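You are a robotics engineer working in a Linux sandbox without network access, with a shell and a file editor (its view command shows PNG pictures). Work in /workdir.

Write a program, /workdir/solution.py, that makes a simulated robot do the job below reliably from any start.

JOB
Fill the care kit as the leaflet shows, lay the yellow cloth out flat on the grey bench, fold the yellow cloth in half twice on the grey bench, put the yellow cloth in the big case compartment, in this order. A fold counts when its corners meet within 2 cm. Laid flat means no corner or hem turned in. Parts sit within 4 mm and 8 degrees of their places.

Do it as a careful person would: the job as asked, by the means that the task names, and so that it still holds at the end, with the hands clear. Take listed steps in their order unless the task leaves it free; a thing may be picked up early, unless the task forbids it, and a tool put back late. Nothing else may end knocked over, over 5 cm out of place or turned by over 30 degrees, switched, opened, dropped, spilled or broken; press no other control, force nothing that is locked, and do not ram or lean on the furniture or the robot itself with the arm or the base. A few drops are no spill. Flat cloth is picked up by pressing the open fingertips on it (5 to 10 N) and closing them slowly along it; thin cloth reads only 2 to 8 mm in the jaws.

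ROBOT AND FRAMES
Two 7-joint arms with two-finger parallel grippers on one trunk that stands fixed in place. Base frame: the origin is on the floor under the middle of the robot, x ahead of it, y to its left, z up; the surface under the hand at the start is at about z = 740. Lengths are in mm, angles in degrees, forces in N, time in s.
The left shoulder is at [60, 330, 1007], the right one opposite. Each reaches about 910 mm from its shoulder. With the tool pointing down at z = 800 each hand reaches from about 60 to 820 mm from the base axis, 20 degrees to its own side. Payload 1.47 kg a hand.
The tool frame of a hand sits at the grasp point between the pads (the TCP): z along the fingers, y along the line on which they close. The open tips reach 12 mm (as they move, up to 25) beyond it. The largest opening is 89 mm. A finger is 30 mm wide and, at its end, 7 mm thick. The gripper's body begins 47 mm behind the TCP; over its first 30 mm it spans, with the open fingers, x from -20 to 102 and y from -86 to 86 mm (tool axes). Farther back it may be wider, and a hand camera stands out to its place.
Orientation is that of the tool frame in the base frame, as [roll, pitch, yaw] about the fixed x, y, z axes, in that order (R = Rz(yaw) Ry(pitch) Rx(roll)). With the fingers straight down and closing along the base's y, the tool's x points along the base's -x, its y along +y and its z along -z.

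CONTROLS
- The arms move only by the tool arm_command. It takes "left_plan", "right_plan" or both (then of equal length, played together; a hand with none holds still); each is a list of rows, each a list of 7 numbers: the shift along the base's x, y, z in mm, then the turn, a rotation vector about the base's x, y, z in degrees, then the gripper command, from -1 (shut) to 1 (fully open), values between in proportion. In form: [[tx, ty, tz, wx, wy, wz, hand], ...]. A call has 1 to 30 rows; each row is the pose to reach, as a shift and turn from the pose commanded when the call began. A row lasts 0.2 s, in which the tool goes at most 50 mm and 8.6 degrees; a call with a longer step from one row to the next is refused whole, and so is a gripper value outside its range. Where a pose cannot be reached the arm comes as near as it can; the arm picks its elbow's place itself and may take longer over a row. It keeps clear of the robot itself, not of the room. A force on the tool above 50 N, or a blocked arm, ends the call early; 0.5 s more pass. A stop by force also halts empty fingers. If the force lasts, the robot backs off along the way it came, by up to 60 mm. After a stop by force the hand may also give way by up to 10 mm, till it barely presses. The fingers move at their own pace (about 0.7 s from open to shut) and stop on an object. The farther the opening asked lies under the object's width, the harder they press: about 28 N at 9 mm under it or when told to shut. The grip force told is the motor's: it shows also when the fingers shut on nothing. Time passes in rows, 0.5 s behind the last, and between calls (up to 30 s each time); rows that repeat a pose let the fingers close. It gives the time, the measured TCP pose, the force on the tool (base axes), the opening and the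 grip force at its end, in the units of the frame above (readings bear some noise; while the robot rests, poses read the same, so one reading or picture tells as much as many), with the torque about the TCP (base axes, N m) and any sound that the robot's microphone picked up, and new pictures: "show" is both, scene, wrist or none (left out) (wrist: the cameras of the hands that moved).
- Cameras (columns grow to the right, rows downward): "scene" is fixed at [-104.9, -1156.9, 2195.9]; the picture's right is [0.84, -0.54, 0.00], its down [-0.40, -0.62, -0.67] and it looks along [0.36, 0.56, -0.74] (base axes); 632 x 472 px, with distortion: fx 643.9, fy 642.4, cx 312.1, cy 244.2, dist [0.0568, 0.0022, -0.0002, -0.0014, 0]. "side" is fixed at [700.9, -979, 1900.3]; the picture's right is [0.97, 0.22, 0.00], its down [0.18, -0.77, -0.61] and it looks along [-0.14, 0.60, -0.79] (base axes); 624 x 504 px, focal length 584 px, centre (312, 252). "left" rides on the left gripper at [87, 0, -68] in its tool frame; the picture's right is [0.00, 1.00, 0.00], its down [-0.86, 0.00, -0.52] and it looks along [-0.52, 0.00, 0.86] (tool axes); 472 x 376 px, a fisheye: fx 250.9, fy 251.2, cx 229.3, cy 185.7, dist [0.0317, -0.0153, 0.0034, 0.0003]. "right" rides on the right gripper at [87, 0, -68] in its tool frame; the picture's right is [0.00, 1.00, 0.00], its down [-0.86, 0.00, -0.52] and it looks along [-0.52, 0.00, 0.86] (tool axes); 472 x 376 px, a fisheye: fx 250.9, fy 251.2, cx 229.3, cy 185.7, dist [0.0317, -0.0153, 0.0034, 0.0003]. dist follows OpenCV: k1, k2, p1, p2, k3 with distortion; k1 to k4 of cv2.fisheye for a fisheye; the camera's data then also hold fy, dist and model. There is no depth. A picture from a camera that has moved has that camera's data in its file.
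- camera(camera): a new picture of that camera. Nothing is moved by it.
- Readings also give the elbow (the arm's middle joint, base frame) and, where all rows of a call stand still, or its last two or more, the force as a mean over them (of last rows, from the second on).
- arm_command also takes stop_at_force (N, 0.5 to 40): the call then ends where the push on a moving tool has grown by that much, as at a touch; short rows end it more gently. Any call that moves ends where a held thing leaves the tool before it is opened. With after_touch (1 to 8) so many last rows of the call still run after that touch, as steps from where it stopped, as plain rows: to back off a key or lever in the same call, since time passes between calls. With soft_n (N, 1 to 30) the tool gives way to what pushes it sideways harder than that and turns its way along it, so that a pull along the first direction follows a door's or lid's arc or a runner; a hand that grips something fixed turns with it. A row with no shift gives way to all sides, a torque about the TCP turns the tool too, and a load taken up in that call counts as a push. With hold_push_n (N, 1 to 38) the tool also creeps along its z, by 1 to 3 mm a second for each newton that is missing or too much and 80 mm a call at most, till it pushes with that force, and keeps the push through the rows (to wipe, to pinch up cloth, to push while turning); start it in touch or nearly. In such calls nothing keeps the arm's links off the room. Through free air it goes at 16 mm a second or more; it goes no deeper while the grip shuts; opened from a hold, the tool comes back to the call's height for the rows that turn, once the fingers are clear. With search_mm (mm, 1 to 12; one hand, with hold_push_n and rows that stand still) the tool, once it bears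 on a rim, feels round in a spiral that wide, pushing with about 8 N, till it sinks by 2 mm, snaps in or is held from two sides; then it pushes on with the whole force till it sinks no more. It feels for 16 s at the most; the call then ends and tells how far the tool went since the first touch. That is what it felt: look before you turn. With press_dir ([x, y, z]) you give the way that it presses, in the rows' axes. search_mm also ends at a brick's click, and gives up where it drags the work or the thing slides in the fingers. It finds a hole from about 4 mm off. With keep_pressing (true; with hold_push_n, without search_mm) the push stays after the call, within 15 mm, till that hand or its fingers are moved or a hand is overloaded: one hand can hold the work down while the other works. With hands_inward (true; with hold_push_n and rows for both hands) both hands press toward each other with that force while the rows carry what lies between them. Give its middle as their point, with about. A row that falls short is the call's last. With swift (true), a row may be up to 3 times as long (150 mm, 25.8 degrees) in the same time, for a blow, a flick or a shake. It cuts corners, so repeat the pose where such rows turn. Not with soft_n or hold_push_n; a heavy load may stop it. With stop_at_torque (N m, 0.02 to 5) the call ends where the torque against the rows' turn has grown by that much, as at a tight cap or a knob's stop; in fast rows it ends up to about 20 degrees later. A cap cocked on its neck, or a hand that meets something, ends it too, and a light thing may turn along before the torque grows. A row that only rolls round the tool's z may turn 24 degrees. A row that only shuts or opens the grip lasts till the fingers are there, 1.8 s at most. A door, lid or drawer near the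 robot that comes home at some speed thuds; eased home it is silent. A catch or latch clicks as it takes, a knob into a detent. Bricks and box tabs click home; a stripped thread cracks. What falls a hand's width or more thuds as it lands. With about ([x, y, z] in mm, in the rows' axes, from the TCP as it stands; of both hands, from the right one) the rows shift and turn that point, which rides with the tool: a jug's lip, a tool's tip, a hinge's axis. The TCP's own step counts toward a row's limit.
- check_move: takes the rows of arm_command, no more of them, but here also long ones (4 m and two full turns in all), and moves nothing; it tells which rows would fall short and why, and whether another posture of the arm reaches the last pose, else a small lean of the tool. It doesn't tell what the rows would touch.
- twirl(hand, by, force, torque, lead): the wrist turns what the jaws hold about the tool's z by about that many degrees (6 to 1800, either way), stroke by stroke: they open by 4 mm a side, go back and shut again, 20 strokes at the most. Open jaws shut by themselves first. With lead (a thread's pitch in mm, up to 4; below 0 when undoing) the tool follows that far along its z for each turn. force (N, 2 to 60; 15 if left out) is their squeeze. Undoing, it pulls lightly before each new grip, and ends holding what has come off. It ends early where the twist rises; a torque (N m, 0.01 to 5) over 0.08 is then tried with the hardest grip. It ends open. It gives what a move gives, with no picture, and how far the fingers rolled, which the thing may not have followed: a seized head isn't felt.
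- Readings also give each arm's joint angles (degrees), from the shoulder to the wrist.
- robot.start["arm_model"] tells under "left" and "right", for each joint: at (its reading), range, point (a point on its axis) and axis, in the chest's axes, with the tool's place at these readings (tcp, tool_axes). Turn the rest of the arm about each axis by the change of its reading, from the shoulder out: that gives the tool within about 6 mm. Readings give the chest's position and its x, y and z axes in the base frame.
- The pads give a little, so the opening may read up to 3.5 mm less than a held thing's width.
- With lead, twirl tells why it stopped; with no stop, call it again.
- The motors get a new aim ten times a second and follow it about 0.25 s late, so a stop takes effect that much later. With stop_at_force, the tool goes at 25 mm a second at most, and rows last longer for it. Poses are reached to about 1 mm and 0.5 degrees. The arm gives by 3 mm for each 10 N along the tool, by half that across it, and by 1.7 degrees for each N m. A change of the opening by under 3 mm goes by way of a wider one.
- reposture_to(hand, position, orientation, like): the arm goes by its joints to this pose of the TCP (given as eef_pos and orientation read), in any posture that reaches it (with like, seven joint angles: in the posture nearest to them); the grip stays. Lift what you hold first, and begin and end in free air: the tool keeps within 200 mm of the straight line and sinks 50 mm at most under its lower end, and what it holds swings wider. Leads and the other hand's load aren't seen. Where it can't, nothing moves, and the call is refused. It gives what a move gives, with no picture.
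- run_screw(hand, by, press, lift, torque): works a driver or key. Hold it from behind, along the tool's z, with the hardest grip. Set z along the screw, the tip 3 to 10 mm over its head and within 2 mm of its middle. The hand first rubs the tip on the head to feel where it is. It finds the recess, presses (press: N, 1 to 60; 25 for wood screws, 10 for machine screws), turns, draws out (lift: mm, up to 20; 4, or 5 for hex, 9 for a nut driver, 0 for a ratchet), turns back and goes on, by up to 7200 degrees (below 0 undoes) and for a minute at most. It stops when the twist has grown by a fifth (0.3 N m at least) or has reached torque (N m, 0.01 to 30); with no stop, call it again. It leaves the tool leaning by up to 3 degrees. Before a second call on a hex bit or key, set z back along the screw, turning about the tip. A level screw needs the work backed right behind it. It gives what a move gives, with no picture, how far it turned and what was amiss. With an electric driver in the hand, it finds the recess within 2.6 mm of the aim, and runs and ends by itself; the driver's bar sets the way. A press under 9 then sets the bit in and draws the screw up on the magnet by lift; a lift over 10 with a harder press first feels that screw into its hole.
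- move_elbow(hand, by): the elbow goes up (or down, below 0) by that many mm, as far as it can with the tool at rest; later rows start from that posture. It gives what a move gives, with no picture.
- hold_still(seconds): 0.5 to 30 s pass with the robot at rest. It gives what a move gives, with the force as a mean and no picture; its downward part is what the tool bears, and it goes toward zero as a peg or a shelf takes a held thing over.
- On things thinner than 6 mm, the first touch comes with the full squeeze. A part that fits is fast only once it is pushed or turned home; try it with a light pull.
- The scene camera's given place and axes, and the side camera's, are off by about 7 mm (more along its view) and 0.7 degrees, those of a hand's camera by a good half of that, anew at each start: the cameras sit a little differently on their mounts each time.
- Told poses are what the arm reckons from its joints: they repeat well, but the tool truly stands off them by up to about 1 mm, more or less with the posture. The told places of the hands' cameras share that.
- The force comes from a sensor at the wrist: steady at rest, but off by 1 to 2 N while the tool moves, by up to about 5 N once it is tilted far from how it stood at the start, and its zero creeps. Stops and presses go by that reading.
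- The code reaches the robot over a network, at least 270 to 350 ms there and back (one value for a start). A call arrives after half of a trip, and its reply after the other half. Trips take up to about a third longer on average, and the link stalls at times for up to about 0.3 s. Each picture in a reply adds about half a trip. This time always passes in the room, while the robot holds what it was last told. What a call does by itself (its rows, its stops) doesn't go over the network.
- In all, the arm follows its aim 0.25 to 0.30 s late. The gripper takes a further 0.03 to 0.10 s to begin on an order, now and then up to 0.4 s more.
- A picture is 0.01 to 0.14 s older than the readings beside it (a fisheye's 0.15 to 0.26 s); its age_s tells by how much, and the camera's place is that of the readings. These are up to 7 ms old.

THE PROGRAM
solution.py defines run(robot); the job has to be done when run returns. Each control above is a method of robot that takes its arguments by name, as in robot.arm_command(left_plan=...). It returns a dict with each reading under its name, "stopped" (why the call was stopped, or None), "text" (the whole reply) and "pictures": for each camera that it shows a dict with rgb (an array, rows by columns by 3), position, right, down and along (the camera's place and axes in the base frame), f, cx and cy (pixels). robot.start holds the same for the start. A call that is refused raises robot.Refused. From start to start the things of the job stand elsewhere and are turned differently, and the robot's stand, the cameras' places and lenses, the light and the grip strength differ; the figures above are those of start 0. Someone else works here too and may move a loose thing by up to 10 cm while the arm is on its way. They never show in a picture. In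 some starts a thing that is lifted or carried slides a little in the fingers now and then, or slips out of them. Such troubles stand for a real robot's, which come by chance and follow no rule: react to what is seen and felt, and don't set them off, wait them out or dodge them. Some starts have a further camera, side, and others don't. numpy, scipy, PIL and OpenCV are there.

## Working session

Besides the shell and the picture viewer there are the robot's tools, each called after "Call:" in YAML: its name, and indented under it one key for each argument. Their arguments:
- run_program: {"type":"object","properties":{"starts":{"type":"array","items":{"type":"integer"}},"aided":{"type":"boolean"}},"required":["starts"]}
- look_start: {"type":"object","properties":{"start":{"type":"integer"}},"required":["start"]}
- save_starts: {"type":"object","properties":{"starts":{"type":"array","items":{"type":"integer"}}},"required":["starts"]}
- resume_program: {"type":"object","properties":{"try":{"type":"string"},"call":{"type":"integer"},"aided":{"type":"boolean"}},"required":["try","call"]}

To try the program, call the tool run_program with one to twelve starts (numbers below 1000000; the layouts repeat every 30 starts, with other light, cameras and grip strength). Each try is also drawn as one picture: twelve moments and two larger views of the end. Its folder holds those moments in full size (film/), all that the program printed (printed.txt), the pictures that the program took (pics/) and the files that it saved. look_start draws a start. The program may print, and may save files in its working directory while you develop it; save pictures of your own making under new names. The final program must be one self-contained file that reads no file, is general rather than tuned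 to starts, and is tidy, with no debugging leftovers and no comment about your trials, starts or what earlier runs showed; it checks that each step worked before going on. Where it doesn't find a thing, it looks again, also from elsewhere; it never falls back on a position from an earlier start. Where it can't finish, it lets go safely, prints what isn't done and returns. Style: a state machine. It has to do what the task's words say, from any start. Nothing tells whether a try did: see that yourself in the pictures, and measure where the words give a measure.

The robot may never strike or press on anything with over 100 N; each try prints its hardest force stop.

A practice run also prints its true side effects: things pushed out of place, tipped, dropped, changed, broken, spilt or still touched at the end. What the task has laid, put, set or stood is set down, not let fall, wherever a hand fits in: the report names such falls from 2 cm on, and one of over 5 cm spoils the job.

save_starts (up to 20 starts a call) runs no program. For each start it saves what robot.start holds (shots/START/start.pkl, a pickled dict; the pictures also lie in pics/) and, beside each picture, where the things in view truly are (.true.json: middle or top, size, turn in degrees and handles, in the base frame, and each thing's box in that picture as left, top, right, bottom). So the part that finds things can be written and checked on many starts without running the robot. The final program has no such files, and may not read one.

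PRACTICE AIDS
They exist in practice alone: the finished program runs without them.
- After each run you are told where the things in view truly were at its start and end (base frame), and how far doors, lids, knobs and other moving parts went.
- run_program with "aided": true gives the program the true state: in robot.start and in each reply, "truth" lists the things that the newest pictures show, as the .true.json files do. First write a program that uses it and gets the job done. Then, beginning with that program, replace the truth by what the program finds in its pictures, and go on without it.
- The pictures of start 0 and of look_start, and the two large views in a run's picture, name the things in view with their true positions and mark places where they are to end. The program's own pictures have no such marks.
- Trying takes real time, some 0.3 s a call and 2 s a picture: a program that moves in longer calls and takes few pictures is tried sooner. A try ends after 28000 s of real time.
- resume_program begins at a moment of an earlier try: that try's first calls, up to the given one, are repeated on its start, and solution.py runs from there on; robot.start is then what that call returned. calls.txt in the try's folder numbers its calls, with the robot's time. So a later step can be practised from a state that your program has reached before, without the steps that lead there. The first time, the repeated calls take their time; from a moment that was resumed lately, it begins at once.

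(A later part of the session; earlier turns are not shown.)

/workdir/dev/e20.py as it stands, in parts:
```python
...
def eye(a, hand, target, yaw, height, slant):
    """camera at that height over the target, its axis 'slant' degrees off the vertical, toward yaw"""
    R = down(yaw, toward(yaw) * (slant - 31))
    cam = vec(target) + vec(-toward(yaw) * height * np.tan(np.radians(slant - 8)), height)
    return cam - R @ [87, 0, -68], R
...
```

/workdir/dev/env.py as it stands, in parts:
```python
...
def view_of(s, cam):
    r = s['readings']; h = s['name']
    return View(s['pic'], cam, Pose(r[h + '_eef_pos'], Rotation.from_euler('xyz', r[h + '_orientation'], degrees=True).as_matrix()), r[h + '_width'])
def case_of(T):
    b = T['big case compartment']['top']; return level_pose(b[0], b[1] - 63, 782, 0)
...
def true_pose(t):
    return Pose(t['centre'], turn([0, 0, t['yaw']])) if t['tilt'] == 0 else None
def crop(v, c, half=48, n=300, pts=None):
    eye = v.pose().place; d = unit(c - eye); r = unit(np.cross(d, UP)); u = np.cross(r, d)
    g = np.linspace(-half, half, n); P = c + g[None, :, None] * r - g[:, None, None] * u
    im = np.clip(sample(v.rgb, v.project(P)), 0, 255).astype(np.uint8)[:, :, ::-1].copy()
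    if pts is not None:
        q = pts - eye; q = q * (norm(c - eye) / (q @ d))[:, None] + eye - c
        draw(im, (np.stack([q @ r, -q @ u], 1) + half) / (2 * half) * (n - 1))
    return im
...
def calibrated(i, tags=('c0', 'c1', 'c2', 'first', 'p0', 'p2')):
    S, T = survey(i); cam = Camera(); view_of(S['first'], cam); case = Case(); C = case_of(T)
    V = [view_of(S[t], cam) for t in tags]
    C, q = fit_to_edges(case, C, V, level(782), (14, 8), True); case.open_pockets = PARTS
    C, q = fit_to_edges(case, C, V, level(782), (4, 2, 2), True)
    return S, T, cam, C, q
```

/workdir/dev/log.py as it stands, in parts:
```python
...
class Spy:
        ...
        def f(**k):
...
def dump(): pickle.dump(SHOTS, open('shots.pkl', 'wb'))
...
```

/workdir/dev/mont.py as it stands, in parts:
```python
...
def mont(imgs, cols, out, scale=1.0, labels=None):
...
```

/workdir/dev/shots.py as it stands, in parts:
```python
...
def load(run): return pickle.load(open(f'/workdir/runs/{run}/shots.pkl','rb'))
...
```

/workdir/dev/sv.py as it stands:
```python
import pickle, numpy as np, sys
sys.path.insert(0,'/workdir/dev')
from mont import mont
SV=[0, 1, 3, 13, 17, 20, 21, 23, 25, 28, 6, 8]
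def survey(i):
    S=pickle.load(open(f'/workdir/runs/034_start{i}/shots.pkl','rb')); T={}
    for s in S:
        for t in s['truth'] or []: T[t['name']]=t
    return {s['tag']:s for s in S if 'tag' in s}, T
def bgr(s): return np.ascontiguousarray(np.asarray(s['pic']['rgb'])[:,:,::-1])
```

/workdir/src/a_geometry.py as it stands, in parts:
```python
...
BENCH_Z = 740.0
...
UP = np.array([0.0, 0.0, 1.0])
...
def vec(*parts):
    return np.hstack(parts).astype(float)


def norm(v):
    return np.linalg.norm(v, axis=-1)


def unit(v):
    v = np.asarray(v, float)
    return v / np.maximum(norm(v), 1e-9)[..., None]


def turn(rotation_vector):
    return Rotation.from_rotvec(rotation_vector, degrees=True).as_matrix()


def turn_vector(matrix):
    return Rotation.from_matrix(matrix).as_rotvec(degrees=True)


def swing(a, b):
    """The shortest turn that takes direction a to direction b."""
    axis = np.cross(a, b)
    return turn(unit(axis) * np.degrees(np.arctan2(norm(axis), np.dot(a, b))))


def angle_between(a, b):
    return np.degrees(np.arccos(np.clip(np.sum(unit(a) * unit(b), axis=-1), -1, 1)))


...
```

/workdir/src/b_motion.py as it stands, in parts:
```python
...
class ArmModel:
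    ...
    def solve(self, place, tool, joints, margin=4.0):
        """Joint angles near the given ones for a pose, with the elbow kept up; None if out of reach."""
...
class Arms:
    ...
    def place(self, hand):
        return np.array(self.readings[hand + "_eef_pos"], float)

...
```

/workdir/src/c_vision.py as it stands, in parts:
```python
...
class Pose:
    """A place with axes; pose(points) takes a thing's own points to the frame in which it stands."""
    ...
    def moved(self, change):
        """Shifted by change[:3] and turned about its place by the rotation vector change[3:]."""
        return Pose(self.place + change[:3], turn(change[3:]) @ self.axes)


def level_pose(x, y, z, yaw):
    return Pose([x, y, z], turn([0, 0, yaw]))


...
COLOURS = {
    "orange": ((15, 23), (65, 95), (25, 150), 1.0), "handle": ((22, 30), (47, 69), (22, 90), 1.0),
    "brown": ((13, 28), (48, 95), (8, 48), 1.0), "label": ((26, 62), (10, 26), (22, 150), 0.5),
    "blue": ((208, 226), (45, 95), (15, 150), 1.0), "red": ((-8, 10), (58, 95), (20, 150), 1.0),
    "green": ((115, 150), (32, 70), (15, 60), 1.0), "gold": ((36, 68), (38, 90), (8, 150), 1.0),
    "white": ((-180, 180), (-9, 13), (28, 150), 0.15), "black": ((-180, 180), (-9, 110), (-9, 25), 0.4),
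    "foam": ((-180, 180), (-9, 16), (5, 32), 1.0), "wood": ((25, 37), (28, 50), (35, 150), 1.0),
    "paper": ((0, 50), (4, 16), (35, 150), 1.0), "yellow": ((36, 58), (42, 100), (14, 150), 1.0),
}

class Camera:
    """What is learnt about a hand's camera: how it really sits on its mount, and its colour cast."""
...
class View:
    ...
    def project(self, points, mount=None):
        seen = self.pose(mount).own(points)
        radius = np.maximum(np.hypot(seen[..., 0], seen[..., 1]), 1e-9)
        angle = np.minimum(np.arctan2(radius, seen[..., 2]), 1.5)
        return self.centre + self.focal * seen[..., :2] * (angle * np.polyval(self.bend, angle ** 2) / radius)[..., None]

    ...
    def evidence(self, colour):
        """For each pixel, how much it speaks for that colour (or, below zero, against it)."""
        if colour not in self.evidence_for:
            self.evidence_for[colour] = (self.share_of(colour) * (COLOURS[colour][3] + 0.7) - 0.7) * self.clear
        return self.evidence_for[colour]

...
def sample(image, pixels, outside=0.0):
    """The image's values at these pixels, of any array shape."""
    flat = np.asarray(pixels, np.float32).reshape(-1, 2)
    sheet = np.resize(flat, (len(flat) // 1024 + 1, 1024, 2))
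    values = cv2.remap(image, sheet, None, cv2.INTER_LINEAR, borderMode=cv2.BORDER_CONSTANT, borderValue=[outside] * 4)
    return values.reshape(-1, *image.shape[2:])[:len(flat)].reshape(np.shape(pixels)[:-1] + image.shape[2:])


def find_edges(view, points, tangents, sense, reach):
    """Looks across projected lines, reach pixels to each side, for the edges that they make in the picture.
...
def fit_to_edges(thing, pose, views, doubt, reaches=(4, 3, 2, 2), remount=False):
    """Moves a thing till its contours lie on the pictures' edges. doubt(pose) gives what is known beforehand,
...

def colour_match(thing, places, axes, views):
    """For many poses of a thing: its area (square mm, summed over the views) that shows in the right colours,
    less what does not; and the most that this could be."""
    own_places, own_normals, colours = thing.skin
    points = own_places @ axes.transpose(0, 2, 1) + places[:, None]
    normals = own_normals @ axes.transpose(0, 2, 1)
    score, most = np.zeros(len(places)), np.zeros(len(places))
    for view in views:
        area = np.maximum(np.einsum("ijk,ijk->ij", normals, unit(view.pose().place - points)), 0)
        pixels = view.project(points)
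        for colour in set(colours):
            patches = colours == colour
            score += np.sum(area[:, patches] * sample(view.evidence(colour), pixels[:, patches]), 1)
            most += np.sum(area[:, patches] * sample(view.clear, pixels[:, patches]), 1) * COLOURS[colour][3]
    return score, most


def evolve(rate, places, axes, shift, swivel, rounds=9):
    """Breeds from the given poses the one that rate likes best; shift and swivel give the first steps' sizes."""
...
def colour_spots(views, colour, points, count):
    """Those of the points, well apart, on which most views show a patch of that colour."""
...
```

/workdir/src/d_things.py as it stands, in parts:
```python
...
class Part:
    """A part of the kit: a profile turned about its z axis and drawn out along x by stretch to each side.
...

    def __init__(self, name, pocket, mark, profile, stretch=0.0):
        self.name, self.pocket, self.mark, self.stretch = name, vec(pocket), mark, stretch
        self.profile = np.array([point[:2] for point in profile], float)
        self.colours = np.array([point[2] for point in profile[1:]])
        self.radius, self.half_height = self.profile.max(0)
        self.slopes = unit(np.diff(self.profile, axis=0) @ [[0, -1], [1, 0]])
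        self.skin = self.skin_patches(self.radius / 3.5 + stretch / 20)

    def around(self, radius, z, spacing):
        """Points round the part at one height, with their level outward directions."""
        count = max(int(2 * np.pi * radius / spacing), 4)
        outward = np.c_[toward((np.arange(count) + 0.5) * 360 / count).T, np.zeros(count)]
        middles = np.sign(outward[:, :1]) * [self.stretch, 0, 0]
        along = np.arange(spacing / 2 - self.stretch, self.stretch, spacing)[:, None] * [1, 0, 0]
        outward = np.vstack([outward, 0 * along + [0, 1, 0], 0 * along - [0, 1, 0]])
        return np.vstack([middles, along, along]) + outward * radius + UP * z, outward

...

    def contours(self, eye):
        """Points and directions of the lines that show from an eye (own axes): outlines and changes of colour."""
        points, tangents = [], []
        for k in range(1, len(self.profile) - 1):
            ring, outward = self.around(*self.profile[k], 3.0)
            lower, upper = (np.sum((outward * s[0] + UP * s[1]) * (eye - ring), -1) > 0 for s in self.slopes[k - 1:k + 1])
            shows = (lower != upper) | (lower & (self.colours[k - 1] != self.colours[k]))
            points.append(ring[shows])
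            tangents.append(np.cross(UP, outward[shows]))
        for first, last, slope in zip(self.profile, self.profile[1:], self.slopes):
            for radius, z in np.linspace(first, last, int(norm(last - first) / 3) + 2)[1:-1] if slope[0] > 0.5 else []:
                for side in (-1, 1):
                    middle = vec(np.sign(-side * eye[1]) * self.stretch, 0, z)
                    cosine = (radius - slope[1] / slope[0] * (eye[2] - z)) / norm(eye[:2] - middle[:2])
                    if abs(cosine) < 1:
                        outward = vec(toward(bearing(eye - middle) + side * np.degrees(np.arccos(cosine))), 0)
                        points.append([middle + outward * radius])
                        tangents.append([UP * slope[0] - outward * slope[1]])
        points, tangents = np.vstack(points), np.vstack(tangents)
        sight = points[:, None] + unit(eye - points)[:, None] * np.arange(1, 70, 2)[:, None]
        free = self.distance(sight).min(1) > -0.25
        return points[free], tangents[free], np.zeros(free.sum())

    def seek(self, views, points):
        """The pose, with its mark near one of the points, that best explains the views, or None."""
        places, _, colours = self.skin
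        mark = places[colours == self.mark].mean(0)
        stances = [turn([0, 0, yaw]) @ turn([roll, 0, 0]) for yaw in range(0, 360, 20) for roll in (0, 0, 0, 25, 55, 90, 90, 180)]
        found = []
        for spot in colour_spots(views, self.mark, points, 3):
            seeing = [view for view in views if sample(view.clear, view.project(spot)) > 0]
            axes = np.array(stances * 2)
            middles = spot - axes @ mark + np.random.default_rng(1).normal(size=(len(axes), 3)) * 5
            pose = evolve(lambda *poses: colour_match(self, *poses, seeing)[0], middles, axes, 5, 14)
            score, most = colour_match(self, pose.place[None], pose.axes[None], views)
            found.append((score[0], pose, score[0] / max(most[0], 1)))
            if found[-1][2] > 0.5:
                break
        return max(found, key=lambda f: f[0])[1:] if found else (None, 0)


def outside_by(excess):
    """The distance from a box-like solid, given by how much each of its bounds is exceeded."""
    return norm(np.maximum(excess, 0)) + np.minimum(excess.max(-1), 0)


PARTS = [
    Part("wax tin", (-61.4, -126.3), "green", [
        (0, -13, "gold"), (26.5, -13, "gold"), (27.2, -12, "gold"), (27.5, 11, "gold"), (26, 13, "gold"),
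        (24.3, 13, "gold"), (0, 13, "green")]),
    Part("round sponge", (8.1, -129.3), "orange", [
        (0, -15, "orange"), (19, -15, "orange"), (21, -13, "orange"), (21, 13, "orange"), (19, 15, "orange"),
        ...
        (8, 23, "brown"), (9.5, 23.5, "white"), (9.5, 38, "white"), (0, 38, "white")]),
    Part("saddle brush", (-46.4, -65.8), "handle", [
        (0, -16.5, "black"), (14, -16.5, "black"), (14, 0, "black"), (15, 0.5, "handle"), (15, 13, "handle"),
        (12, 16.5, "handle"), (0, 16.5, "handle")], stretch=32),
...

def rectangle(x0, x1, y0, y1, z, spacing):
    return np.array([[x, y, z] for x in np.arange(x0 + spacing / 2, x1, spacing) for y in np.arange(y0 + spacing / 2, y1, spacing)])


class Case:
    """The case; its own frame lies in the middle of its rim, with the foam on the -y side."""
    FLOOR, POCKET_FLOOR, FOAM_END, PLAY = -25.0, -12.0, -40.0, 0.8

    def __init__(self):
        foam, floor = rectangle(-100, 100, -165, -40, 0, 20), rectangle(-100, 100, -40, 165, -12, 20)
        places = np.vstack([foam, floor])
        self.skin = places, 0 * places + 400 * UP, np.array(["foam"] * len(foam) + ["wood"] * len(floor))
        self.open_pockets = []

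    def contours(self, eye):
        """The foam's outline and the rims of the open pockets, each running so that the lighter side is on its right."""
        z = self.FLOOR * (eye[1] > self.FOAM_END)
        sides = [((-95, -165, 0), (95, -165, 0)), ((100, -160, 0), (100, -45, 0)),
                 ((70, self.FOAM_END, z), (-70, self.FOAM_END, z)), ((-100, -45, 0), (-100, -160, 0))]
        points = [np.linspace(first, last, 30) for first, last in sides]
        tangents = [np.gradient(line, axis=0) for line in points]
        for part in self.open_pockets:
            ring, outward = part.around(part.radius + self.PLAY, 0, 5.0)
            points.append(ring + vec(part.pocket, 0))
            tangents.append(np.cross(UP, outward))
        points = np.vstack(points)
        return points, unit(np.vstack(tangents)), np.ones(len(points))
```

View /workdir/v/a.png

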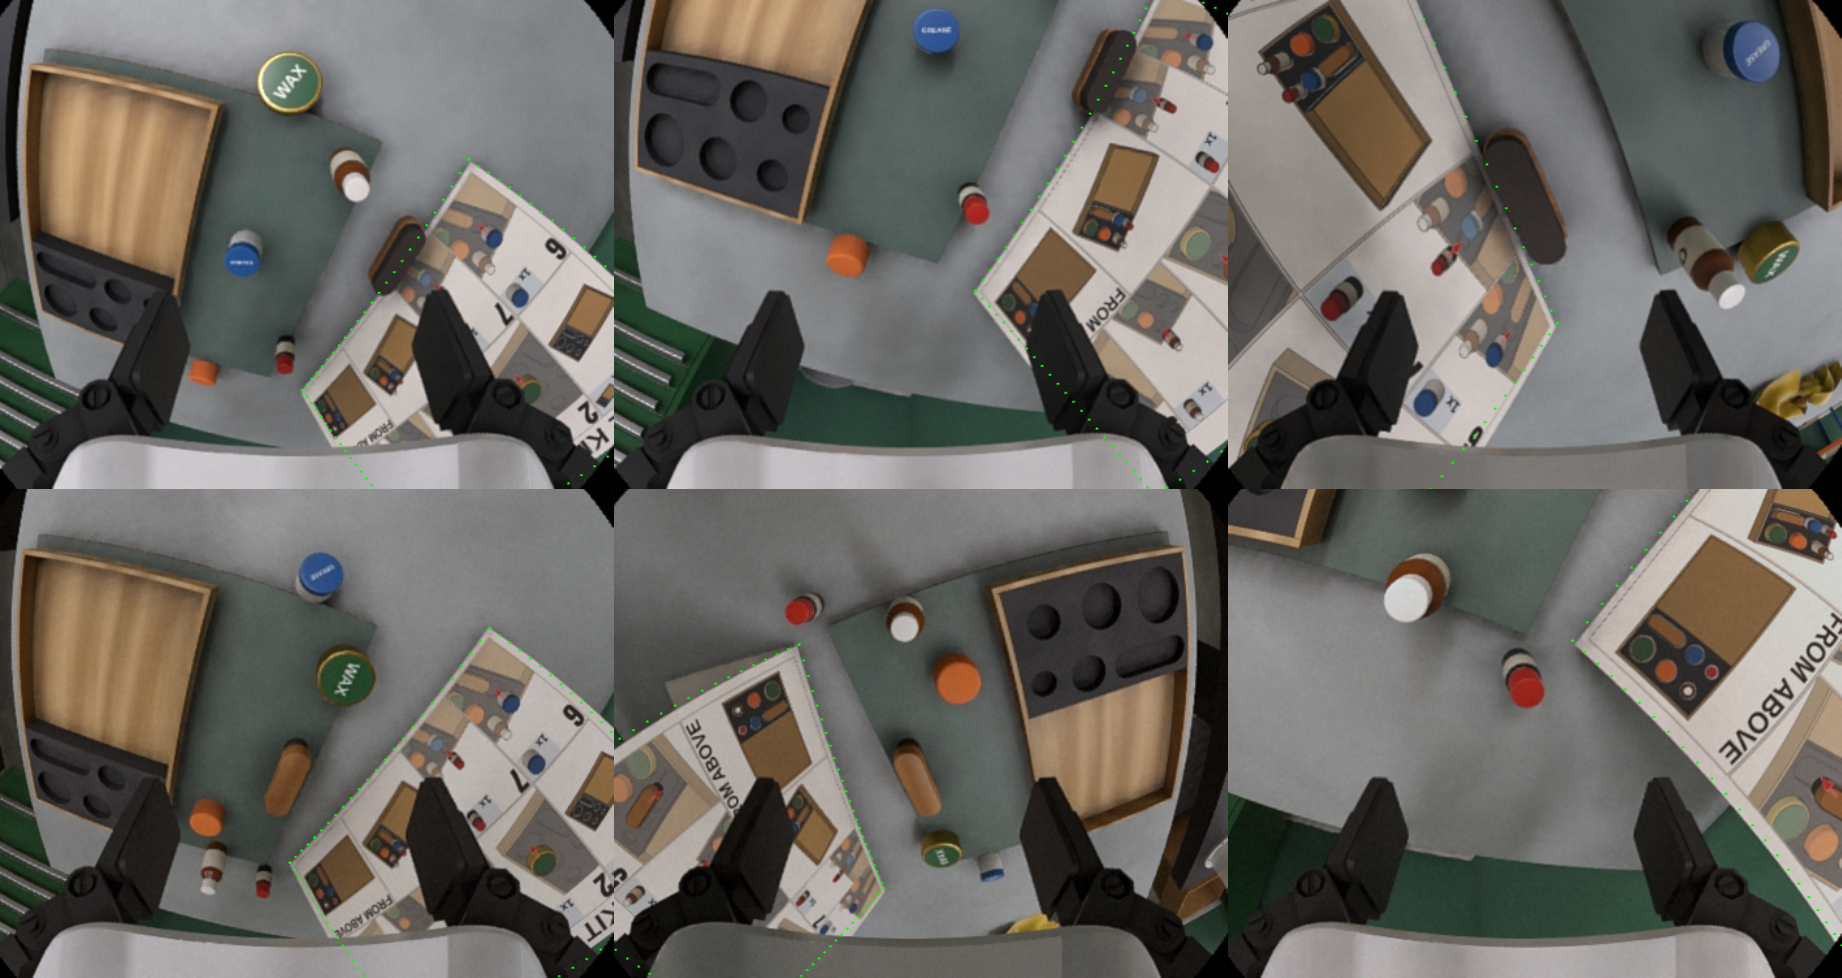

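```bash
cd /workdir; python3 - <<'EOF'
s=open('src/c_vision.py').read()
s=s.replace('''    "paper": ((0, 50), (4, 16), (35, 150), 1.0), "yellow": ((36, 58), (42, 100), (14, 150), 1.0),
''','''    "paper": ((0, 50), (4, 30), (35, 150), 1.0), "bench": ((-180, 180), (-9, 4), (25, 150), 1.0),
    "bristle": ((-20, 50), (9, 45), (2, 30), 0.7), "yellow": ((36, 58), (42, 100), (14, 150), 1.0),
''')
s=s.replace('(COLOURS[colour][3] + 0.7) - 0.7','(COLOURS[colour][3] + 0.45) - 0.45')
s=s.replace('''def colour_match(thing, places, axes, views):
    """For many poses of a thing: its area (square mm, summed over the views) that shows in the right colours,
    less what does not; and the most that this could be."""''','''def colour_match(thing, places, axes, views):
    """For many poses of a thing: its area (square mm, summed over the views) that shows in the right colours,
    less what does not."""''')
s=s.replace('score, most = np.zeros(len(places)), np.zeros(len(places))','score = np.zeros(len(places))')
s=s.replace('''            most += np.sum(area[:, patches] * sample(view.clear, pixels[:, patches]), 1) * COLOURS[colour][3]
    return score, most''','''    return score''')
open('src/c_vision.py','w').write(s)
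s=open('src/d_things.py').read()
a=s.index('    def seek(self'); b=s.index('\n\ndef outside_by')
s=s[:a]+'''    def seek(self, views, points, ground):
        """The pose near one of the points that best explains the views, and how well (0 to 1)."""
        patches, _, colours = self.skin
        stances = np.array([turn([0, 0, yaw]) @ turn([roll, 0, 0]) for yaw in range(0, 360, 20) for roll in (0, 0, 25, 55, 90, 90, 180)] * 2)
        best = (None, 0.0)
        for mark, spot in ((mark, spot) for mark in self.marks for spot in colour_spots(views, mark, points, 3)):
            seeing = [view for view in views if sample(view.clear, view.project(spot)) > 0]

            def rate(places, axes):
                places[:, 2] -= self.height_over(ground, places, axes)
                return colour_match(self, places, axes, seeing)

            places = spot - stances @ patches[colours == mark].mean(0) + np.random.default_rng(1).normal(size=(len(stances), 3)) * 5
            rough = evolve(rate, places, stances, 5, 14)
            for start in (rough, self.settled(rough, ground)):
                pose, share = fit_to_edges(self, start, seeing, self.near(start, 4, 10))
                match = colour_match(self, pose.place[None], pose.axes[None], seeing)[0] / self.showing(len(seeing))
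                best = max(best, (pose, share * np.clip(match / 0.25, 0, 1)), key=lambda found: found[1])
            if best[1] > 0.55:
                break
        return best

    def showing(self, views):
        """About how much colour_match can come to."""
        return max(views, 2) * sum(norm(n) * COLOURS[c][3] for n, c in zip(*self.skin[1:])) / 4

    def height_over(self, ground, places, axes):
        points = self.rims @ axes.transpose(0, 2, 1) + places[:, None]
        return ground.clearance(points).min(1)

    def settled(self, pose, ground):
        """The nearest pose in which the part stands or lies level on the ground."""
        axis = pose.axes[:, 2]
        axes = swing(axis, UP * np.sign(axis[2]) if abs(axis[2]) > 0.7 else unit(axis * [1, 1, 0])) @ pose.axes
        return Pose(pose.place - UP * self.height_over(ground, pose.place[None], axes[None]), axes)

    @staticmethod
    def near(known, shift, tilt):
        return lambda pose: vec((pose.place - known.place) / shift, turn_vector(pose.axes @ known.axes.T) / tilt)
'''+s[b:]
s=s.replace('pocket, mark, profile','pocket, marks, profile').replace('self.mark, self.stretch = name, vec(pocket), mark,','self.marks, self.stretch = name, vec(pocket), marks,')
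for m in ('green','orange','brown','blue','red'): s=s.replace(f'), "{m}", [',f'), ["{m}"], [')
s=s.replace('), "handle", [','), ["handle", "bristle"], [')
s=s.replace('(0, -16.5, "black"), (14, -16.5, "black"), (14, 0, "black")','(0, -16.5, "bristle"), (14, -16.5, "bristle"), (14, 0, "bristle")')
s=s.replace('''
    def around(self''','''        self.rims = np.vstack([self.around(radius, z, 6.0)[0] for radius, z in self.profile[1:-1]])

    def around(self''')
s=s.replace('''    def contours(self, eye):
        """The foam's''','''    def seek(self, views, points):
        best = (None, 0.0)
        for spot in colour_spots(views, "wood", points, 3):
            axes = turn(np.outer(np.arange(0, 360, 2.5), UP))
            places = vec(spot[:2], self.RIM_Z) - axes @ [0, 60, 0] + np.random.default_rng(1).normal(size=(len(axes), 3)) * [25, 25, 0]
            pose = evolve(lambda *poses: colour_match(self, *poses, views), places, axes, [25, 25, 0], [0, 0, 12], 12)
            best = max(best, (pose, colour_match(self, pose.place[None], pose.axes[None], views)[0] / (200 * 330)), key=lambda f: f[1])
            if best[1] > 0.5:
                break
        return best

    def contours(self, eye):
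        """The foam's''')
s=s.replace('FLOOR, POCKET_FLOOR, FOAM_END, PLAY = -25.0,','RIM_Z, FLOOR, POCKET_FLOOR, FOAM_END, PLAY = BENCH_Z + 42, -25.0,')
s+='''

class Leaflet:
    """The leaflet on its stand; its own frame lies in the middle of its lower edge, x pointing behind it."""
    HALF_WIDTH, DEPTH, HEIGHT = 210.0, 193.0, 265.0

    def __init__(self):
        slope = unit([self.DEPTH, 0, self.HEIGHT])
        along, upward = np.linspace(-200, 200, 30)[:, None] * [0, 1, 0], np.linspace(10, 150, 10)[:, None] * slope
        side = vec(0, self.HALF_WIDTH, 0)
        paper, bench = ([along + slope * off] + [upward + sign * (side - [0, off, 0]) for sign in (1, -1)] for off in (3, -3))
        paper += [rows + slope * 9 for rows in paper[:1]] + [along + slope * up for up in (40, 80, 120, 160)]
        bench += [along - [off, 0, 0] for off in (9, 20)]
        paper, bench = np.vstack(paper), np.vstack(bench)
        places = np.vstack([paper, bench])
        self.skin = places, 0 * places + UP, np.array(["paper"] * len(paper) + ["bench"] * len(bench))

    def seek(self, views, guess):
        scatter = np.random.default_rng(1).uniform(-1, 1, (2, 500, 3))
        pose = evolve(lambda *poses: colour_match(self, *poses, views), guess.place + scatter[0] * [70, 90, 0],
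                      turn(scatter[1] * [0, 0, 20]) @ guess.axes, [12, 25, 0], [0, 0, 4], 12)
        return pose, colour_match(self, pose.place[None], pose.axes[None], views)[0] / len(self.skin[0])


class Ground:
    """A map of how high things stand on the bench."""
    CORNER, CELL = np.array([50.0, -950.0]), 2.0

    def __init__(self, heights=None):
        self.heights = np.full((550, 900), BENCH_Z, np.float32) if heights is None else heights

    def with_block(self, pose, low, high, top):
        """Adds a block over a rectangle of a level frame; top gives its height there from its x."""
        cells = np.moveaxis(np.indices(self.heights.shape), 0, -1) * self.CELL + self.CORNER
        own = (cells - pose.place[:2]) @ pose.axes[:2, :2]
        inside = ((own >= low) & (own <= high)).all(-1)
        return Ground(np.where(inside, np.maximum(pose.place[2] + top(own[..., 0]), self.heights), self.heights).astype(np.float32))

    def with_points(self, points):
        heights = self.heights.copy()
        cells = np.clip(np.round((points[:, :2] - self.CORNER) / self.CELL).astype(int), 0, np.array(heights.shape) - 1)
        np.maximum.at(heights, tuple(cells.T), points[:, 2])
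        return Ground(heights)

    def widened(self, by):
        size = 2 * int(by / self.CELL) + 1
        return Ground(cv2.dilate(self.heights, cv2.getStructuringElement(cv2.MORPH_ELLIPSE, (size, size))))

    def clearance(self, points):
        return points[..., 2] - sample(self.heights, ((points[..., :2] - self.CORNER) / self.CELL)[..., ::-1], BENCH_Z)


def furnished(board, case, leaflet):
    """The ground with the work board, the case and the leaflet on it."""
    ground = Ground().with_block(board, (-185, -185), (185, 185), lambda x: 0)
    ground = ground.with_block(case, (-106, -171), (106, 171), lambda x: np.where(abs(x) > 100, 0, Case.FLOOR))
    for near, far in ((-171, Case.FOAM_END), (165, 171)):
        ground = ground.with_block(case, (-106, near), (106, far), lambda x: 0)
    return ground.with_block(leaflet, (0, -Leaflet.HALF_WIDTH), (Leaflet.DEPTH, Leaflet.HALF_WIDTH), lambda x: x * Leaflet.HEIGHT / Leaflet.DEPTH)
'''
open('src/d_things.py','w').write(s)
EOF
cat > /tmp/t3.py <<'EOF'
exec(open('/workdir/dev/env.py').read())
R={}; ims=[]; lab=[]
for i in SV:
    t0=time.time(); S,T=survey(i); X,m=Case().seek([view_of(S['first'],Camera())],np.mgrid[200:800:10,-700:200:10,760:761].reshape(3,-1).T)
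    c0=f'case {(X.place-case_of(T).place)[:2].round()} {turn_vector(X.axes)[2]:.0f} {m:.2f} {time.time()-t0:.1f}s'
    S,T,cam,C,q=calibrated(i); V={t:view_of(s,cam) for t,s in S.items() if s['name']=='right'}
    W=[V[t] for t in ('first','p0','p1','p2','p3')]; t0=time.time()
    L,m=Leaflet().seek(W,C@Pose([330,0,-42])); t=T.get('care kit leaflet')
    if t: Lt=level_pose(*t['centre'],t['yaw']+90)@Pose([-96.5,0,-132.5]); c0+=f' leaflet {Lt.own(L.place)[:2].round()} {turn_vector(L.axes@Lt.axes.T)[2]:.1f} {m:.2f} {time.time()-t0:.1f}s'
    g=furnished(C@Pose([72,0,-30]),C,L); t0=time.time()
    G=C(np.mgrid[-130:380:7,-330:330:7,-34:50:12].reshape(3,-1).T); G=G[g.clearance(G)>4]; out=[]
    for p in PARTS:
        X,m=p.seek(W,G,g); t=T[p.name]
        if X is None: out.append('NONE'); continue
        e=norm(X.place-t['centre']); a=angle_between(X.axes[:,2],UP)-t['tilt']
        out.append(f'{p.name[:3]} {e:4.1f} {a:4.0f} {m:.2f}'); R[i,p.name]=(X.place,X.axes)
    print(f'{i:2}',' | '.join(out),round(time.time()-t0,1),c0)
pickle.dump(R,open('/tmp/coarse.pkl','wb'))
EOF
OMP_NUM_THREADS=1 python3 /tmp/t3.py
```

```text
 0 wax  2.2   -5 0.57 | rou  2.5  -14 0.70 | oil  1.6    0 0.62 | sad  1.1   -5 0.58 | gre  0.6    2 0.68 | pai  0.7    4 0.55 6.2 case [ 7. -7.] -0 0.87 0.1s leaflet [ 3. -6.] -0.8 1.14 0.4s
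 1 wax  1.4    2 0.75 | rou  1.0   -0 0.77 | oil  0.8    0 0.75 | sad  1.1    2 0.76 | gre  2.1    4 0.68 | pai  1.2    3 0.67 3.2 case [ 9. -5.] -1 0.89 0.1s leaflet [2. 0.] 0.2 1.65 0.4s
 3 wax  1.4    2 0.72 | rou  1.4    1 0.59 | oil  1.9    2 0.65 | sad  1.3    4 0.66 | gre  0.6   -0 0.73 | pai  0.8    0 0.62 4.4 case [ 8. -3.] -1 0.76 0.1s leaflet [ 3. -2.] -0.1 1.73 0.4s
13 wax  2.3    3 0.68 | rou  1.7    6 0.74 | oil  0.6    1 0.69 | sad  2.2    8 0.77 | gre  1.4    4 0.66 | pai  2.0    3 0.58 3.0 case [ 2. -6.] -2 0.86 0.1s leaflet [ 2. -3.] 0.1 2.15 0.4s
17 wax  0.9    3 0.59 | rou  1.4  114 0.68 | oil  2.1   -1 0.58 | sad  0.6    6 0.76 | gre  1.3    0 0.82 | pai  0.8    3 0.67 3.2 case [-0. -3.] -1 0.91 0.1s leaflet [-2.  5.] -0.0 2.04 0.4s
20 wax  3.4    6 0.63 | rou  2.7    1 0.89 | oil  1.6   -2 0.65 | sad  0.8   -8 0.80 | gre  2.4    1 0.78 | pai  1.6    1 0.67 3.0 case [-2. -9.] -1 0.81 0.1s leaflet [3. 1.] -0.4 1.54 0.3s
21 wax  2.1    5 0.56 | rou  0.9    2 0.81 | oil  2.2    0 0.69 | sad  1.7    5 0.69 | gre  2.0    1 0.77 | pai  1.2    3 0.70 2.6 case [ 4. -2.] -2 0.87 0.1s leaflet [ 1. -1.] -0.2 2.04 0.3s
23 wax  1.8    6 0.66 | rou  1.9    2 0.85 | oil  1.2    1 0.76 | sad  1.1   -3 0.84 | gre  2.4    1 0.79 | pai  4.1   14 0.53 3.8 case [11. -2.] 0 0.84 0.1s leaflet [1. 5.] 0.2 1.70 0.4s
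25 wax  2.1    5 0.61 | rou  2.4  178 0.80 | oil  1.7    1 0.48 | sad  2.1    3 0.83 | gre  2.3    1 0.85 | pai  3.3   11 0.56 4.8 case [13. -0.] -0 0.76 0.1s leaflet [ 1. -0.] 0.1 1.94 0.3s
28 wax  1.2    1 0.78 | rou  2.1  177 0.88 | oil  1.5    0 0.80 | sad  1.1    2 0.72 | gre  2.0    0 0.79 | pai  1.8    2 0.78 3.3 case [ 8. -2.] -2 0.88 0.1s leaflet [ 2. -1.] -0.4 2.02 0.4s
 6 wax  2.4    6 0.63 | rou  2.0    4 0.76 | NONE | sad  1.6    5 0.60 | gre  9.5   37 0.55 | pai  1.6    2 0.69 5.2 case [15. -4.] -1 0.87 0.1s leaflet [ 3. -6.] 0.5 2.10 0.4s
 8 wax  1.4    2 0.71 | rou  1.6  176 0.71 | oil  1.4    0 0.71 | sad  1.3    7 0.82 | gre  1.8   -0 0.81 | pai  1.9    2 0.73 2.8 case [ 0. -9.] -0 0.77 0.1s leaflet [ -3. -10.] 0.6 1.78 0.4s
```

```bash
cd /workdir; cat > /tmp/t4.py <<'EOF'
exec(open('/workdir/dev/env.py').read())
R=pickle.load(open('/tmp/coarse.pkl','rb')); ims=[]
for i,k in ((6,2),(6,4),(17,1),(23,5)):
    S,T,cam,C,q=calibrated(i); p=PARTS[k]; print(T[p.name])
    for t in ('first','p0','p1','p2','p3'):
        v=view_of(S[t],cam); X=Pose(*R[i,p.name]) if (i,p.name) in R else None
        im=crop(v,np.array(T[p.name]['centre']),60,200,None if X is None else X(p.contours(X.own(v.pose().place))[0])); ims.append(im)
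mont(ims,10,'/workdir/v/a.png',1,['']*len(ims))
EOF
python3 /tmp/t4.py
```

```text
{'name': 'oil bottle', 'centre': [486.0, -462.0, 790.0], 'size': [30.0, 30.0, 76.0], 'yaw': 59.0, 'tilt': 0, 'foot_top_z': [752.0, 828.0]}
{'name': 'grease tub', 'centre': [581.0, -248.0, 770.0], 'size': [36.0, 36.0, 36.0], 'yaw': 63.0, 'tilt': 0, 'foot_top_z': [752.0, 788.0]}
{'name': 'round sponge', 'centre': [605.0, -153.0, 763.0], 'size': [42.0, 42.0, 30.0], 'yaw': 177.0, 'tilt': 31, 'foot_top_z': [738.0, 787.0]}
{'name': 'paint bottle', 'centre': [546.0, -466.0, 752.0], 'size': [24.0, 24.0, 50.0], 'yaw': 2.0, 'tilt': 90, 'foot_top_z': [736.0, 768.0]}
```

View /workdir/v/a.png

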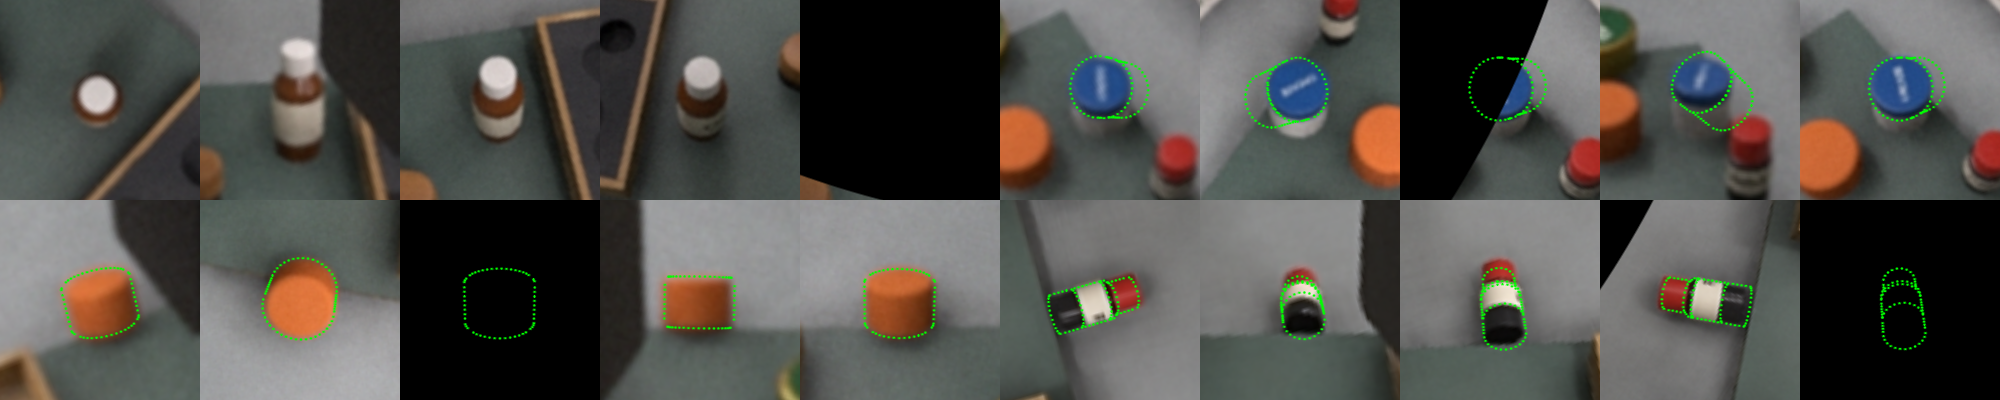

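```bash
cd /workdir; cat > dev/prof.py <<'EOF'
exec(open('/workdir/dev/env.py').read())
R=pickle.load(open('/tmp/coarse.pkl','rb')); data=[]
for i in SV:
    S,T,cam,C,q=calibrated(i); data.append((i,T,{t:view_of(s,cam) for t,s in S.items() if s['name']=='right'}))
for p in PARTS:
    items=[]
    for i,T,V in data:
        t=T[p.name]; X=true_pose(t) or Pose(*R[i,p.name]); X.place=np.array(t['centre'],float)
        if abs(t['tilt']-90)<2 and not p.stretch: X.axes=swing(X.axes[:,2],unit(X.axes[:,2]*[1,1,0]))@X.axes
        if p.name=='round sponge' and X.axes[2,2]<0: X.axes=X.axes@turn([180,0,0])
        W=[v for v in V.values() if sample(v.clear,v.project(X.place))>0 and norm(v.pose().place-X.place)<380]
        tl=t['tilt']; items.append([X,W,(lambda x,tl=tl: x.axes[:2,2]/0.002 if tl==0 else vec((angle_between(x.axes[:,2],UP)-tl)/0.5))])
    prof0=p.profile.copy(); n=len(prof0)
    for it in range(9):
        H=np.zeros((2*n+1,)*2); g=np.zeros(2*n+1); qs=[]
        for item in items:
            X,W,doubt=item; X,q=fit_to_edges(p,X,W,doubt,(3,2) if it<2 else (2,)); item[0]=X; qs.append(q)
            rows=[];es=[];ws=[]
            for v in W:
                P,Tn,se=p.contours(X.own(v.pose().place)); px,nr,su=find_edges(v,X(P),Tn@X.axes.T,se,2)
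                f=lambda Q,XX=X: np.sum((v.project(XX(Q))-px)*nr,-1); e=f(P)
                mid=np.clip(P[:,:1],-p.stretch,p.stretch)*[1,0,0]; o=(P-mid)*[1,1,0]; rz=np.c_[norm(o),P[:,2]]
                a,b=p.profile[:-1],p.profile[1:]; u=np.clip(np.sum((rz[:,None]-a)*(b-a),-1)/np.sum((b-a)**2,-1),0,1); k=norm(a+u[...,None]*(b-a)-rz[:,None]).argmin(1); u=u[np.arange(len(k)),k]
                jr=(f(P+.01*unit(o))-e)/.01; jz=(f(P+.01*UP)-e)/.01; J=np.zeros((len(e),2*n+7)); r=np.arange(len(e))
                for kk,w in ((k,1-u),(k+1,u)): J[r,2*kk]+=w*jr; J[r,2*kk+1]+=w*jz
                if p.stretch: J[:,2*n]=(f(P+.01*np.sign(mid)*(abs(mid)>p.stretch-.01))-e)/.01
                for j in range(6): J[:,2*n+1+j]=(f(P,X.moved(np.eye(6)[j]*.01))-e)/.01
                rows.append(J); es.append(e); ws.append(su/(1+(e/.7)**2))
            d0=doubt(X); Jd=np.zeros((len(d0),2*n+7))
            for j in range(6): Jd[:,2*n+1+j]=(doubt(X.moved(np.eye(6)[j]*.01))-d0)/.01
            J=np.vstack(rows+[Jd]); e=vec(*es,d0); w=vec(*ws,np.ones(len(d0))); A=J.T*w@J+1e-3*np.eye(2*n+7); b=J.T*w@e; m=2*n+1
            K=A[:m,m:]@np.linalg.inv(A[m:,m:]); H+=A[:m,:m]-K@A[m:,:m]; g+=b[:m]-K@b[m:]
        stiff=np.full(2*n+1,25.0); stiff[[0,1,3,2*n-2,2*n-1,2*n-3]]=1e8
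        if p.name=='wax tin': stiff[2*n-5]=1e8
        if not p.stretch: stiff[-1]=1e8
        d=-np.linalg.solve(H+np.diag(stiff),g); new=p.profile+d[:-1].reshape(-1,2); new[:,1]=np.maximum.accumulate(new[:,1])
        p=Part(p.name,p.pocket,p.marks,[(*q,c) for q,c in zip(new,[p.colours[0],*p.colours])],p.stretch+d[-1])
    print(p.name,np.round(qs,2),'stretch',round(p.stretch,1)); print('  ',[(round(float(a),1),round(float(b),1)) for a,b in p.profile])
    print('   dz',np.round([it[0].place[2]-T[p.name]['centre'][2] for it,(i,T,V) in zip(items,data)],1))
EOF
time OMP_NUM_THREADS=1 python3 dev/prof.py
```

```text
wax tin [0.64 0.6  0.57 0.67 0.52 0.69 0.61 0.73 0.66 0.69 0.65 0.59] stretch 0.0
   [(-0.0, -13.0), (26.1, -13.0), (25.0, -12.6), (26.8, 11.6), (24.5, 13.0), (23.8, 13.0), (0.0, 13.0)]
   dz [-0.4 -0.9 -0.2  1.3 -1.6 -0.8 -0.3 -0.4  0.3 -0.5  0.2 -0.1]
round sponge [0.36 0.66 0.58 0.62 0.67 0.87 0.77 0.64 0.73 0.8  0.77 0.75] stretch 0.0
   [(-0.0, -15.0), (18.1, -15.0), (20.6, -13.0), (20.4, 12.8), (18.8, 15.0), (-0.0, 15.0)]
   dz [-1.9 -0.2 -1.8  0.3 -0.6 -1.3 -0.4 -0.6 -0.5 -1.9 -0.7 -0.1]
oil bottle [0.62 0.6  0.58 0.67 0.48 0.62 0.74 0.61 0.62 0.7  0.74 0.66] stretch 0.0
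   [(0.0, -38.0), (13.5, -38.0), (14.9, -22.2), (14.6, 8.3), (14.5, 12.6), (7.7, 24.0), (9.4, 24.5), (9.3, 38.0), (0.0, 38.0)]
   dz [-1.  -0.9 -1.4 -0.8 -0.3 -1.2 -1.7 -0.5 -0.2 -2.7 -1.  -0.6]
saddle brush [0.73 0.57 0.74 0.86 0.75 0.69 0.67 0.67 0.8  0.74 0.81 0.8 ] stretch 31.6
   [(-0.0, -16.5), (12.3, -16.5), (14.2, -0.7), (14.5, -0.2), (14.5, 15.3), (12.8, 16.5), (0.0, 16.5)]
   dz [-0.8 -1.  -0.5  0.5 -0.4 -0.5  0.  -0.3  0.1 -1.4  0.2 -0.2]
grease tub [0.7  0.63 0.64 0.73 0.65 0.75 0.71 0.67 0.73 0.79 0.71 0.72] stretch 0.0
   [(-0.0, -18.0), (17.1, -18.0), (17.3, 7.6), (17.4, 7.7), (17.3, 18.0), (-0.0, 18.0)]
   dz [-1.1 -1.2  0.3  0.1 -0.1 -1.1 -2.1 -1.2 -0.2 -2.2  0.2 -1.1]
paint bottle [0.62 0.6  0.62 0.54 0.6  0.67 0.66 0.53 0.57 0.69 0.71 0.67] stretch 0.0
   [(-0.0, -25.0), (10.4, -25.0), (11.7, -11.2), (11.6, 5.4), (11.7, 6.6), (11.6, 6.6), (10.4, 11.9), (10.1, 25.0), (0.0, 25.0)]
   dz [-2.1 -1.9 -2.7 -0.2 -1.  -2.  -1.5 -0.7 -0.5 -2.4 -1.2 -0.2]
real	1m4.794s
user	1m3.507s
sys	0m1.242s
```

```bash
cd /workdir; python3 - <<'EOF'
s=open('src/d_things.py').read()
a=s.index('PARTS = ['); b=s.index('\n\ndef rectangle')
s=s[:a]+'''# In the leaflet's order: name, pocket (x, y in the case, and radius), colours to look for, profile.
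PARTS = [
    Part("wax tin", (-61.4, -126.3, 28.2), ["green", "gold"], [
        (0, -13, "gold"), (25, -13, "gold"), (26, -12, "gold"), (26.9, 11.4, "gold"), (25, 13, "gold"),
        (23.8, 13, "gold"), (0, 13, "green")]),
    Part("round sponge", (8.1, -129.3, 21.8), ["orange"], [
        (0, -15, "orange"), (18.4, -15, "orange"), (20.5, -12.9, "orange"), (20.5, 12.9, "orange"),
        (18.4, 15, "orange"), (0, 15, "orange")]),
    Part("oil bottle", (67.5, -129.4, 15.8), ["brown"], [
        (0, -38, "brown"), (13.3, -38, "brown"), (14.7, -36.5, "brown"), (14.7, -21.5, "brown"), (14.7, 8.3, "label"),
        (14.6, 12.6, "brown"), (7.7, 24, "brown"), (9.4, 24.5, "white"), (9.3, 38, "white"), (0, 38, "white")]),
    Part("saddle brush", (-46.4, -65.8, 15.8), ["handle", "bristle"], [
        (0, -16.5, "bristle"), (12.8, -16.5, "bristle"), (13.6, -0.7, "bristle"), (14.6, -0.2, "handle"),
        (14.6, 14.6, "handle"), (12.8, 16.5, "handle"), (0, 16.5, "handle")], stretch=31.6),
    Part("grease tub", (30.9, -67.9, 18.8), ["blue"], [
        (0, -18, "white"), (16.3, -18, "white"), (17.2, -17, "white"), (17.2, 7.7, "white"), (17.5, 7.9, "blue"),
        (17.4, 18, "blue"), (0, 18, "blue")]),
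    Part("paint bottle", (78.5, -71.9, 12.8), ["red"], [
        (0, -25, "black"), (10.4, -25, "black"), (11.7, -23.5, "black"), (11.7, -11.2, "black"), (11.7, 5.6, "label"),
        (11.6, 7.5, "black"), (9.8, 11.3, "black"), (10.2, 11.9, "red"), (10.1, 25, "red"), (0, 25, "red")]),
]
'''+s[b:]
s=s.replace('''            ring, outward = part.around(part.radius + self.PLAY, 0, 5.0)
            points.append(ring + vec(part.pocket, 0))''','''            ring, outward = part.around(part.pocket[2], 0, 5.0)
            points.append(ring + vec(part.pocket[:2], 0))''')
s=s.replace('RIM_Z, FLOOR, POCKET_FLOOR, FOAM_END, PLAY = BENCH_Z + 42, -25.0, -12.0, -40.0, 0.8','RIM_Z, FLOOR, POCKET_FLOOR, FOAM_END = BENCH_Z + 42, -25.0, -12.0, -40.0')
a=s.index('    def seek(self, views, points, ground)'); b=s.index('    def height_over')
s=s[:a]+'''    def seek(self, views, points, ground):
        """The pose near one of the points that best explains the views, and how far to trust it (0 to 1)."""
        patches, _, colours = self.skin
        stances = np.array([turn([0, 0, yaw]) @ turn([roll, 0, 0]) for yaw in range(0, 360, 20) for roll in (0, 0, 25, 55, 90, 90, 180)])
        scatter = np.random.default_rng(1).normal(size=(len(stances), 3)) * 4
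        leads = []
        for mark in self.marks:
            middle = patches[colours == mark].mean(0)
            for spot in colour_spots(views, mark, points, 6):
                seeing = [view for view in views if sample(view.clear, view.project(spot)) > 0]
                places = spot - stances @ middle + scatter
                if len(seeing) > 1:
                    leads.append((self.rest_and_rate(places, stances, seeing, ground).max(), places, middle, seeing))
        best = (None, 0.0)
        for _, places, middle, seeing in sorted(leads, key=lambda lead: -lead[0])[:3]:
            rough = evolve(lambda *poses: self.rest_and_rate(*poses, seeing, ground), places, stances, 5, 14)
            for start, bonus in [(rough, 1.0)] + [(level, 1.05) for level in self.levelled(rough, middle, ground)]:
                pose, share = fit_to_edges(self, start, seeing, near(start, 3, 6))
                best = max(best, (pose, bonus * self.trust(pose, seeing, share)), key=lambda found: found[1])
            if best[1] > 0.55:
                break
        return best

    def trust(self, pose, views, share):
        """The share of contours found, lessened where the colours do not agree."""
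        full = len(views) * sum(norm(normal) * COLOURS[colour][3] for normal, colour in zip(*self.skin[1:])) / 4
        return share * np.clip(colour_match(self, pose.place[None], pose.axes[None], views)[0] / full / 0.2, 0, 1)

    def rest_and_rate(self, places, axes, views, ground):
        """Lowers or raises the places till the part rests on the ground, and rates its colours there."""
        places[:, 2] -= self.height_over(ground, places, axes)
        return colour_match(self, places, axes, views)

'''+s[b:]
a=s.index('    def settled'); b=s.index('\n\ndef outside_by')
s=s[:a]+'''    def levelled(self, pose, kept, ground):
        """Poses near this one in which the part stands or lies level, with its own point kept staying in place."""
        axis = pose.axes[:, 2]
        for level in (UP * np.sign(axis[2]), unit(axis * [1, 1, 0])):
            if angle_between(axis, level) < 65:
                axes = swing(axis, level) @ pose.axes
                place = pose(kept) - axes @ kept
                yield Pose(place - UP * self.height_over(ground, place[None], axes[None]), axes)

    def tilt(self, pose):
        return angle_between(pose.axes[:, 2], UP)

    def seat(self):
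        """Its pose in the case when it is in its pocket."""
        return Pose(vec(self.pocket[:2], Case.POCKET_FLOOR + self.half_height))


def near(known, shift, tilt, axes=np.eye(3)):
    """Doubt for fit_to_edges: a pose lies about that far from the known one, along and about these axes."""
    return lambda pose: vec((pose.place - known.place) @ axes / shift, turn_vector(pose.axes @ known.axes.T) @ axes / tilt)
'''+s[b:]
open('src/d_things.py','w').write(s)
EOF
sed -i 's/a=angle_between(X.axes\[:,2\],UP)-t\[.tilt.\]/a=p.tilt(X); a=(min(a,180-a) if "spo" in p.name else a)-t["tilt"]/; s/,c0)$/)/' /tmp/t3.py; OMP_NUM_THREADS=1 python3 /tmp/t3.py
```

```text
 0 wax  1.6   -6 0.65 | rou  0.9    4 0.90 | oil  1.4    0 0.85 | sad  1.8   -1 0.80 | gre  0.5    2 0.76 | pai  1.1    2 0.63 3.9
 1 wax  1.5    2 0.79 | rou  1.7   -0 0.93 | oil  1.1   -0 0.82 | sad  0.3    2 0.88 | gre  1.2    3 0.82 | pai  1.6    2 0.73 4.1
 3 wax  1.4    2 0.78 | rou  2.5    2 0.80 | oil  1.4    1 0.83 | sad  1.7    8 0.72 | gre  0.7    2 0.86 | pai  1.3    0 0.73 4.0
13 wax  2.1    2 0.78 | rou  1.5    3 0.87 | oil  0.4    1 0.85 | sad  1.7    5 0.85 | gre  1.1    2 0.77 | pai  2.0    2 0.66 3.8
17 wax  1.2    1 0.64 | rou  1.6    3 0.82 | oil  2.2    1 0.68 | sad  0.3    3 0.85 | gre  1.1    1 0.92 | pai  1.2    2 0.71 3.6
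20 wax  2.9    3 0.77 | rou  2.4    1 0.94 | oil  2.3    0 0.72 | sad  1.4   -0 0.79 | gre  2.4    1 0.79 | pai  2.3    1 0.73 3.7
21 wax  2.1    3 0.64 | rou  0.7    2 0.93 | oil  2.4    1 0.84 | sad  1.4    1 0.83 | gre  1.9    1 0.91 | pai  1.3    1 0.78 3.9
23 wax  1.1    6 0.72 | rou  1.2    0 0.93 | oil  1.3    0 0.86 | sad  0.9   -0 0.94 | gre  2.2    0 0.87 | pai  2.2    3 0.76 3.8
25 wax  2.2    6 0.74 | rou  2.3    3 0.96 | oil  1.9    0 0.78 | sad  2.0    0 0.94 | gre  2.4    1 0.93 | pai  1.9    3 0.72 3.6
28 wax  3.0   -5 0.81 | rou  1.9    2 0.99 | oil  1.9    0 0.87 | sad  1.1    0 0.87 | gre  1.7    1 0.90 | pai  2.5    1 0.83 3.4
 6 wax  2.2    3 0.76 | rou  1.3    2 0.90 | oil  1.6    0 0.78 | sad  1.3    1 0.75 | gre  1.1    1 0.86 | pai  1.6    1 0.74 3.5
 8 wax  1.6    5 0.68 | rou  1.3    2 0.95 | oil  1.6    0 0.81 | sad  1.4    4 0.89 | gre  2.1   -0 0.92 | pai  2.0    1 0.77 3.4
```

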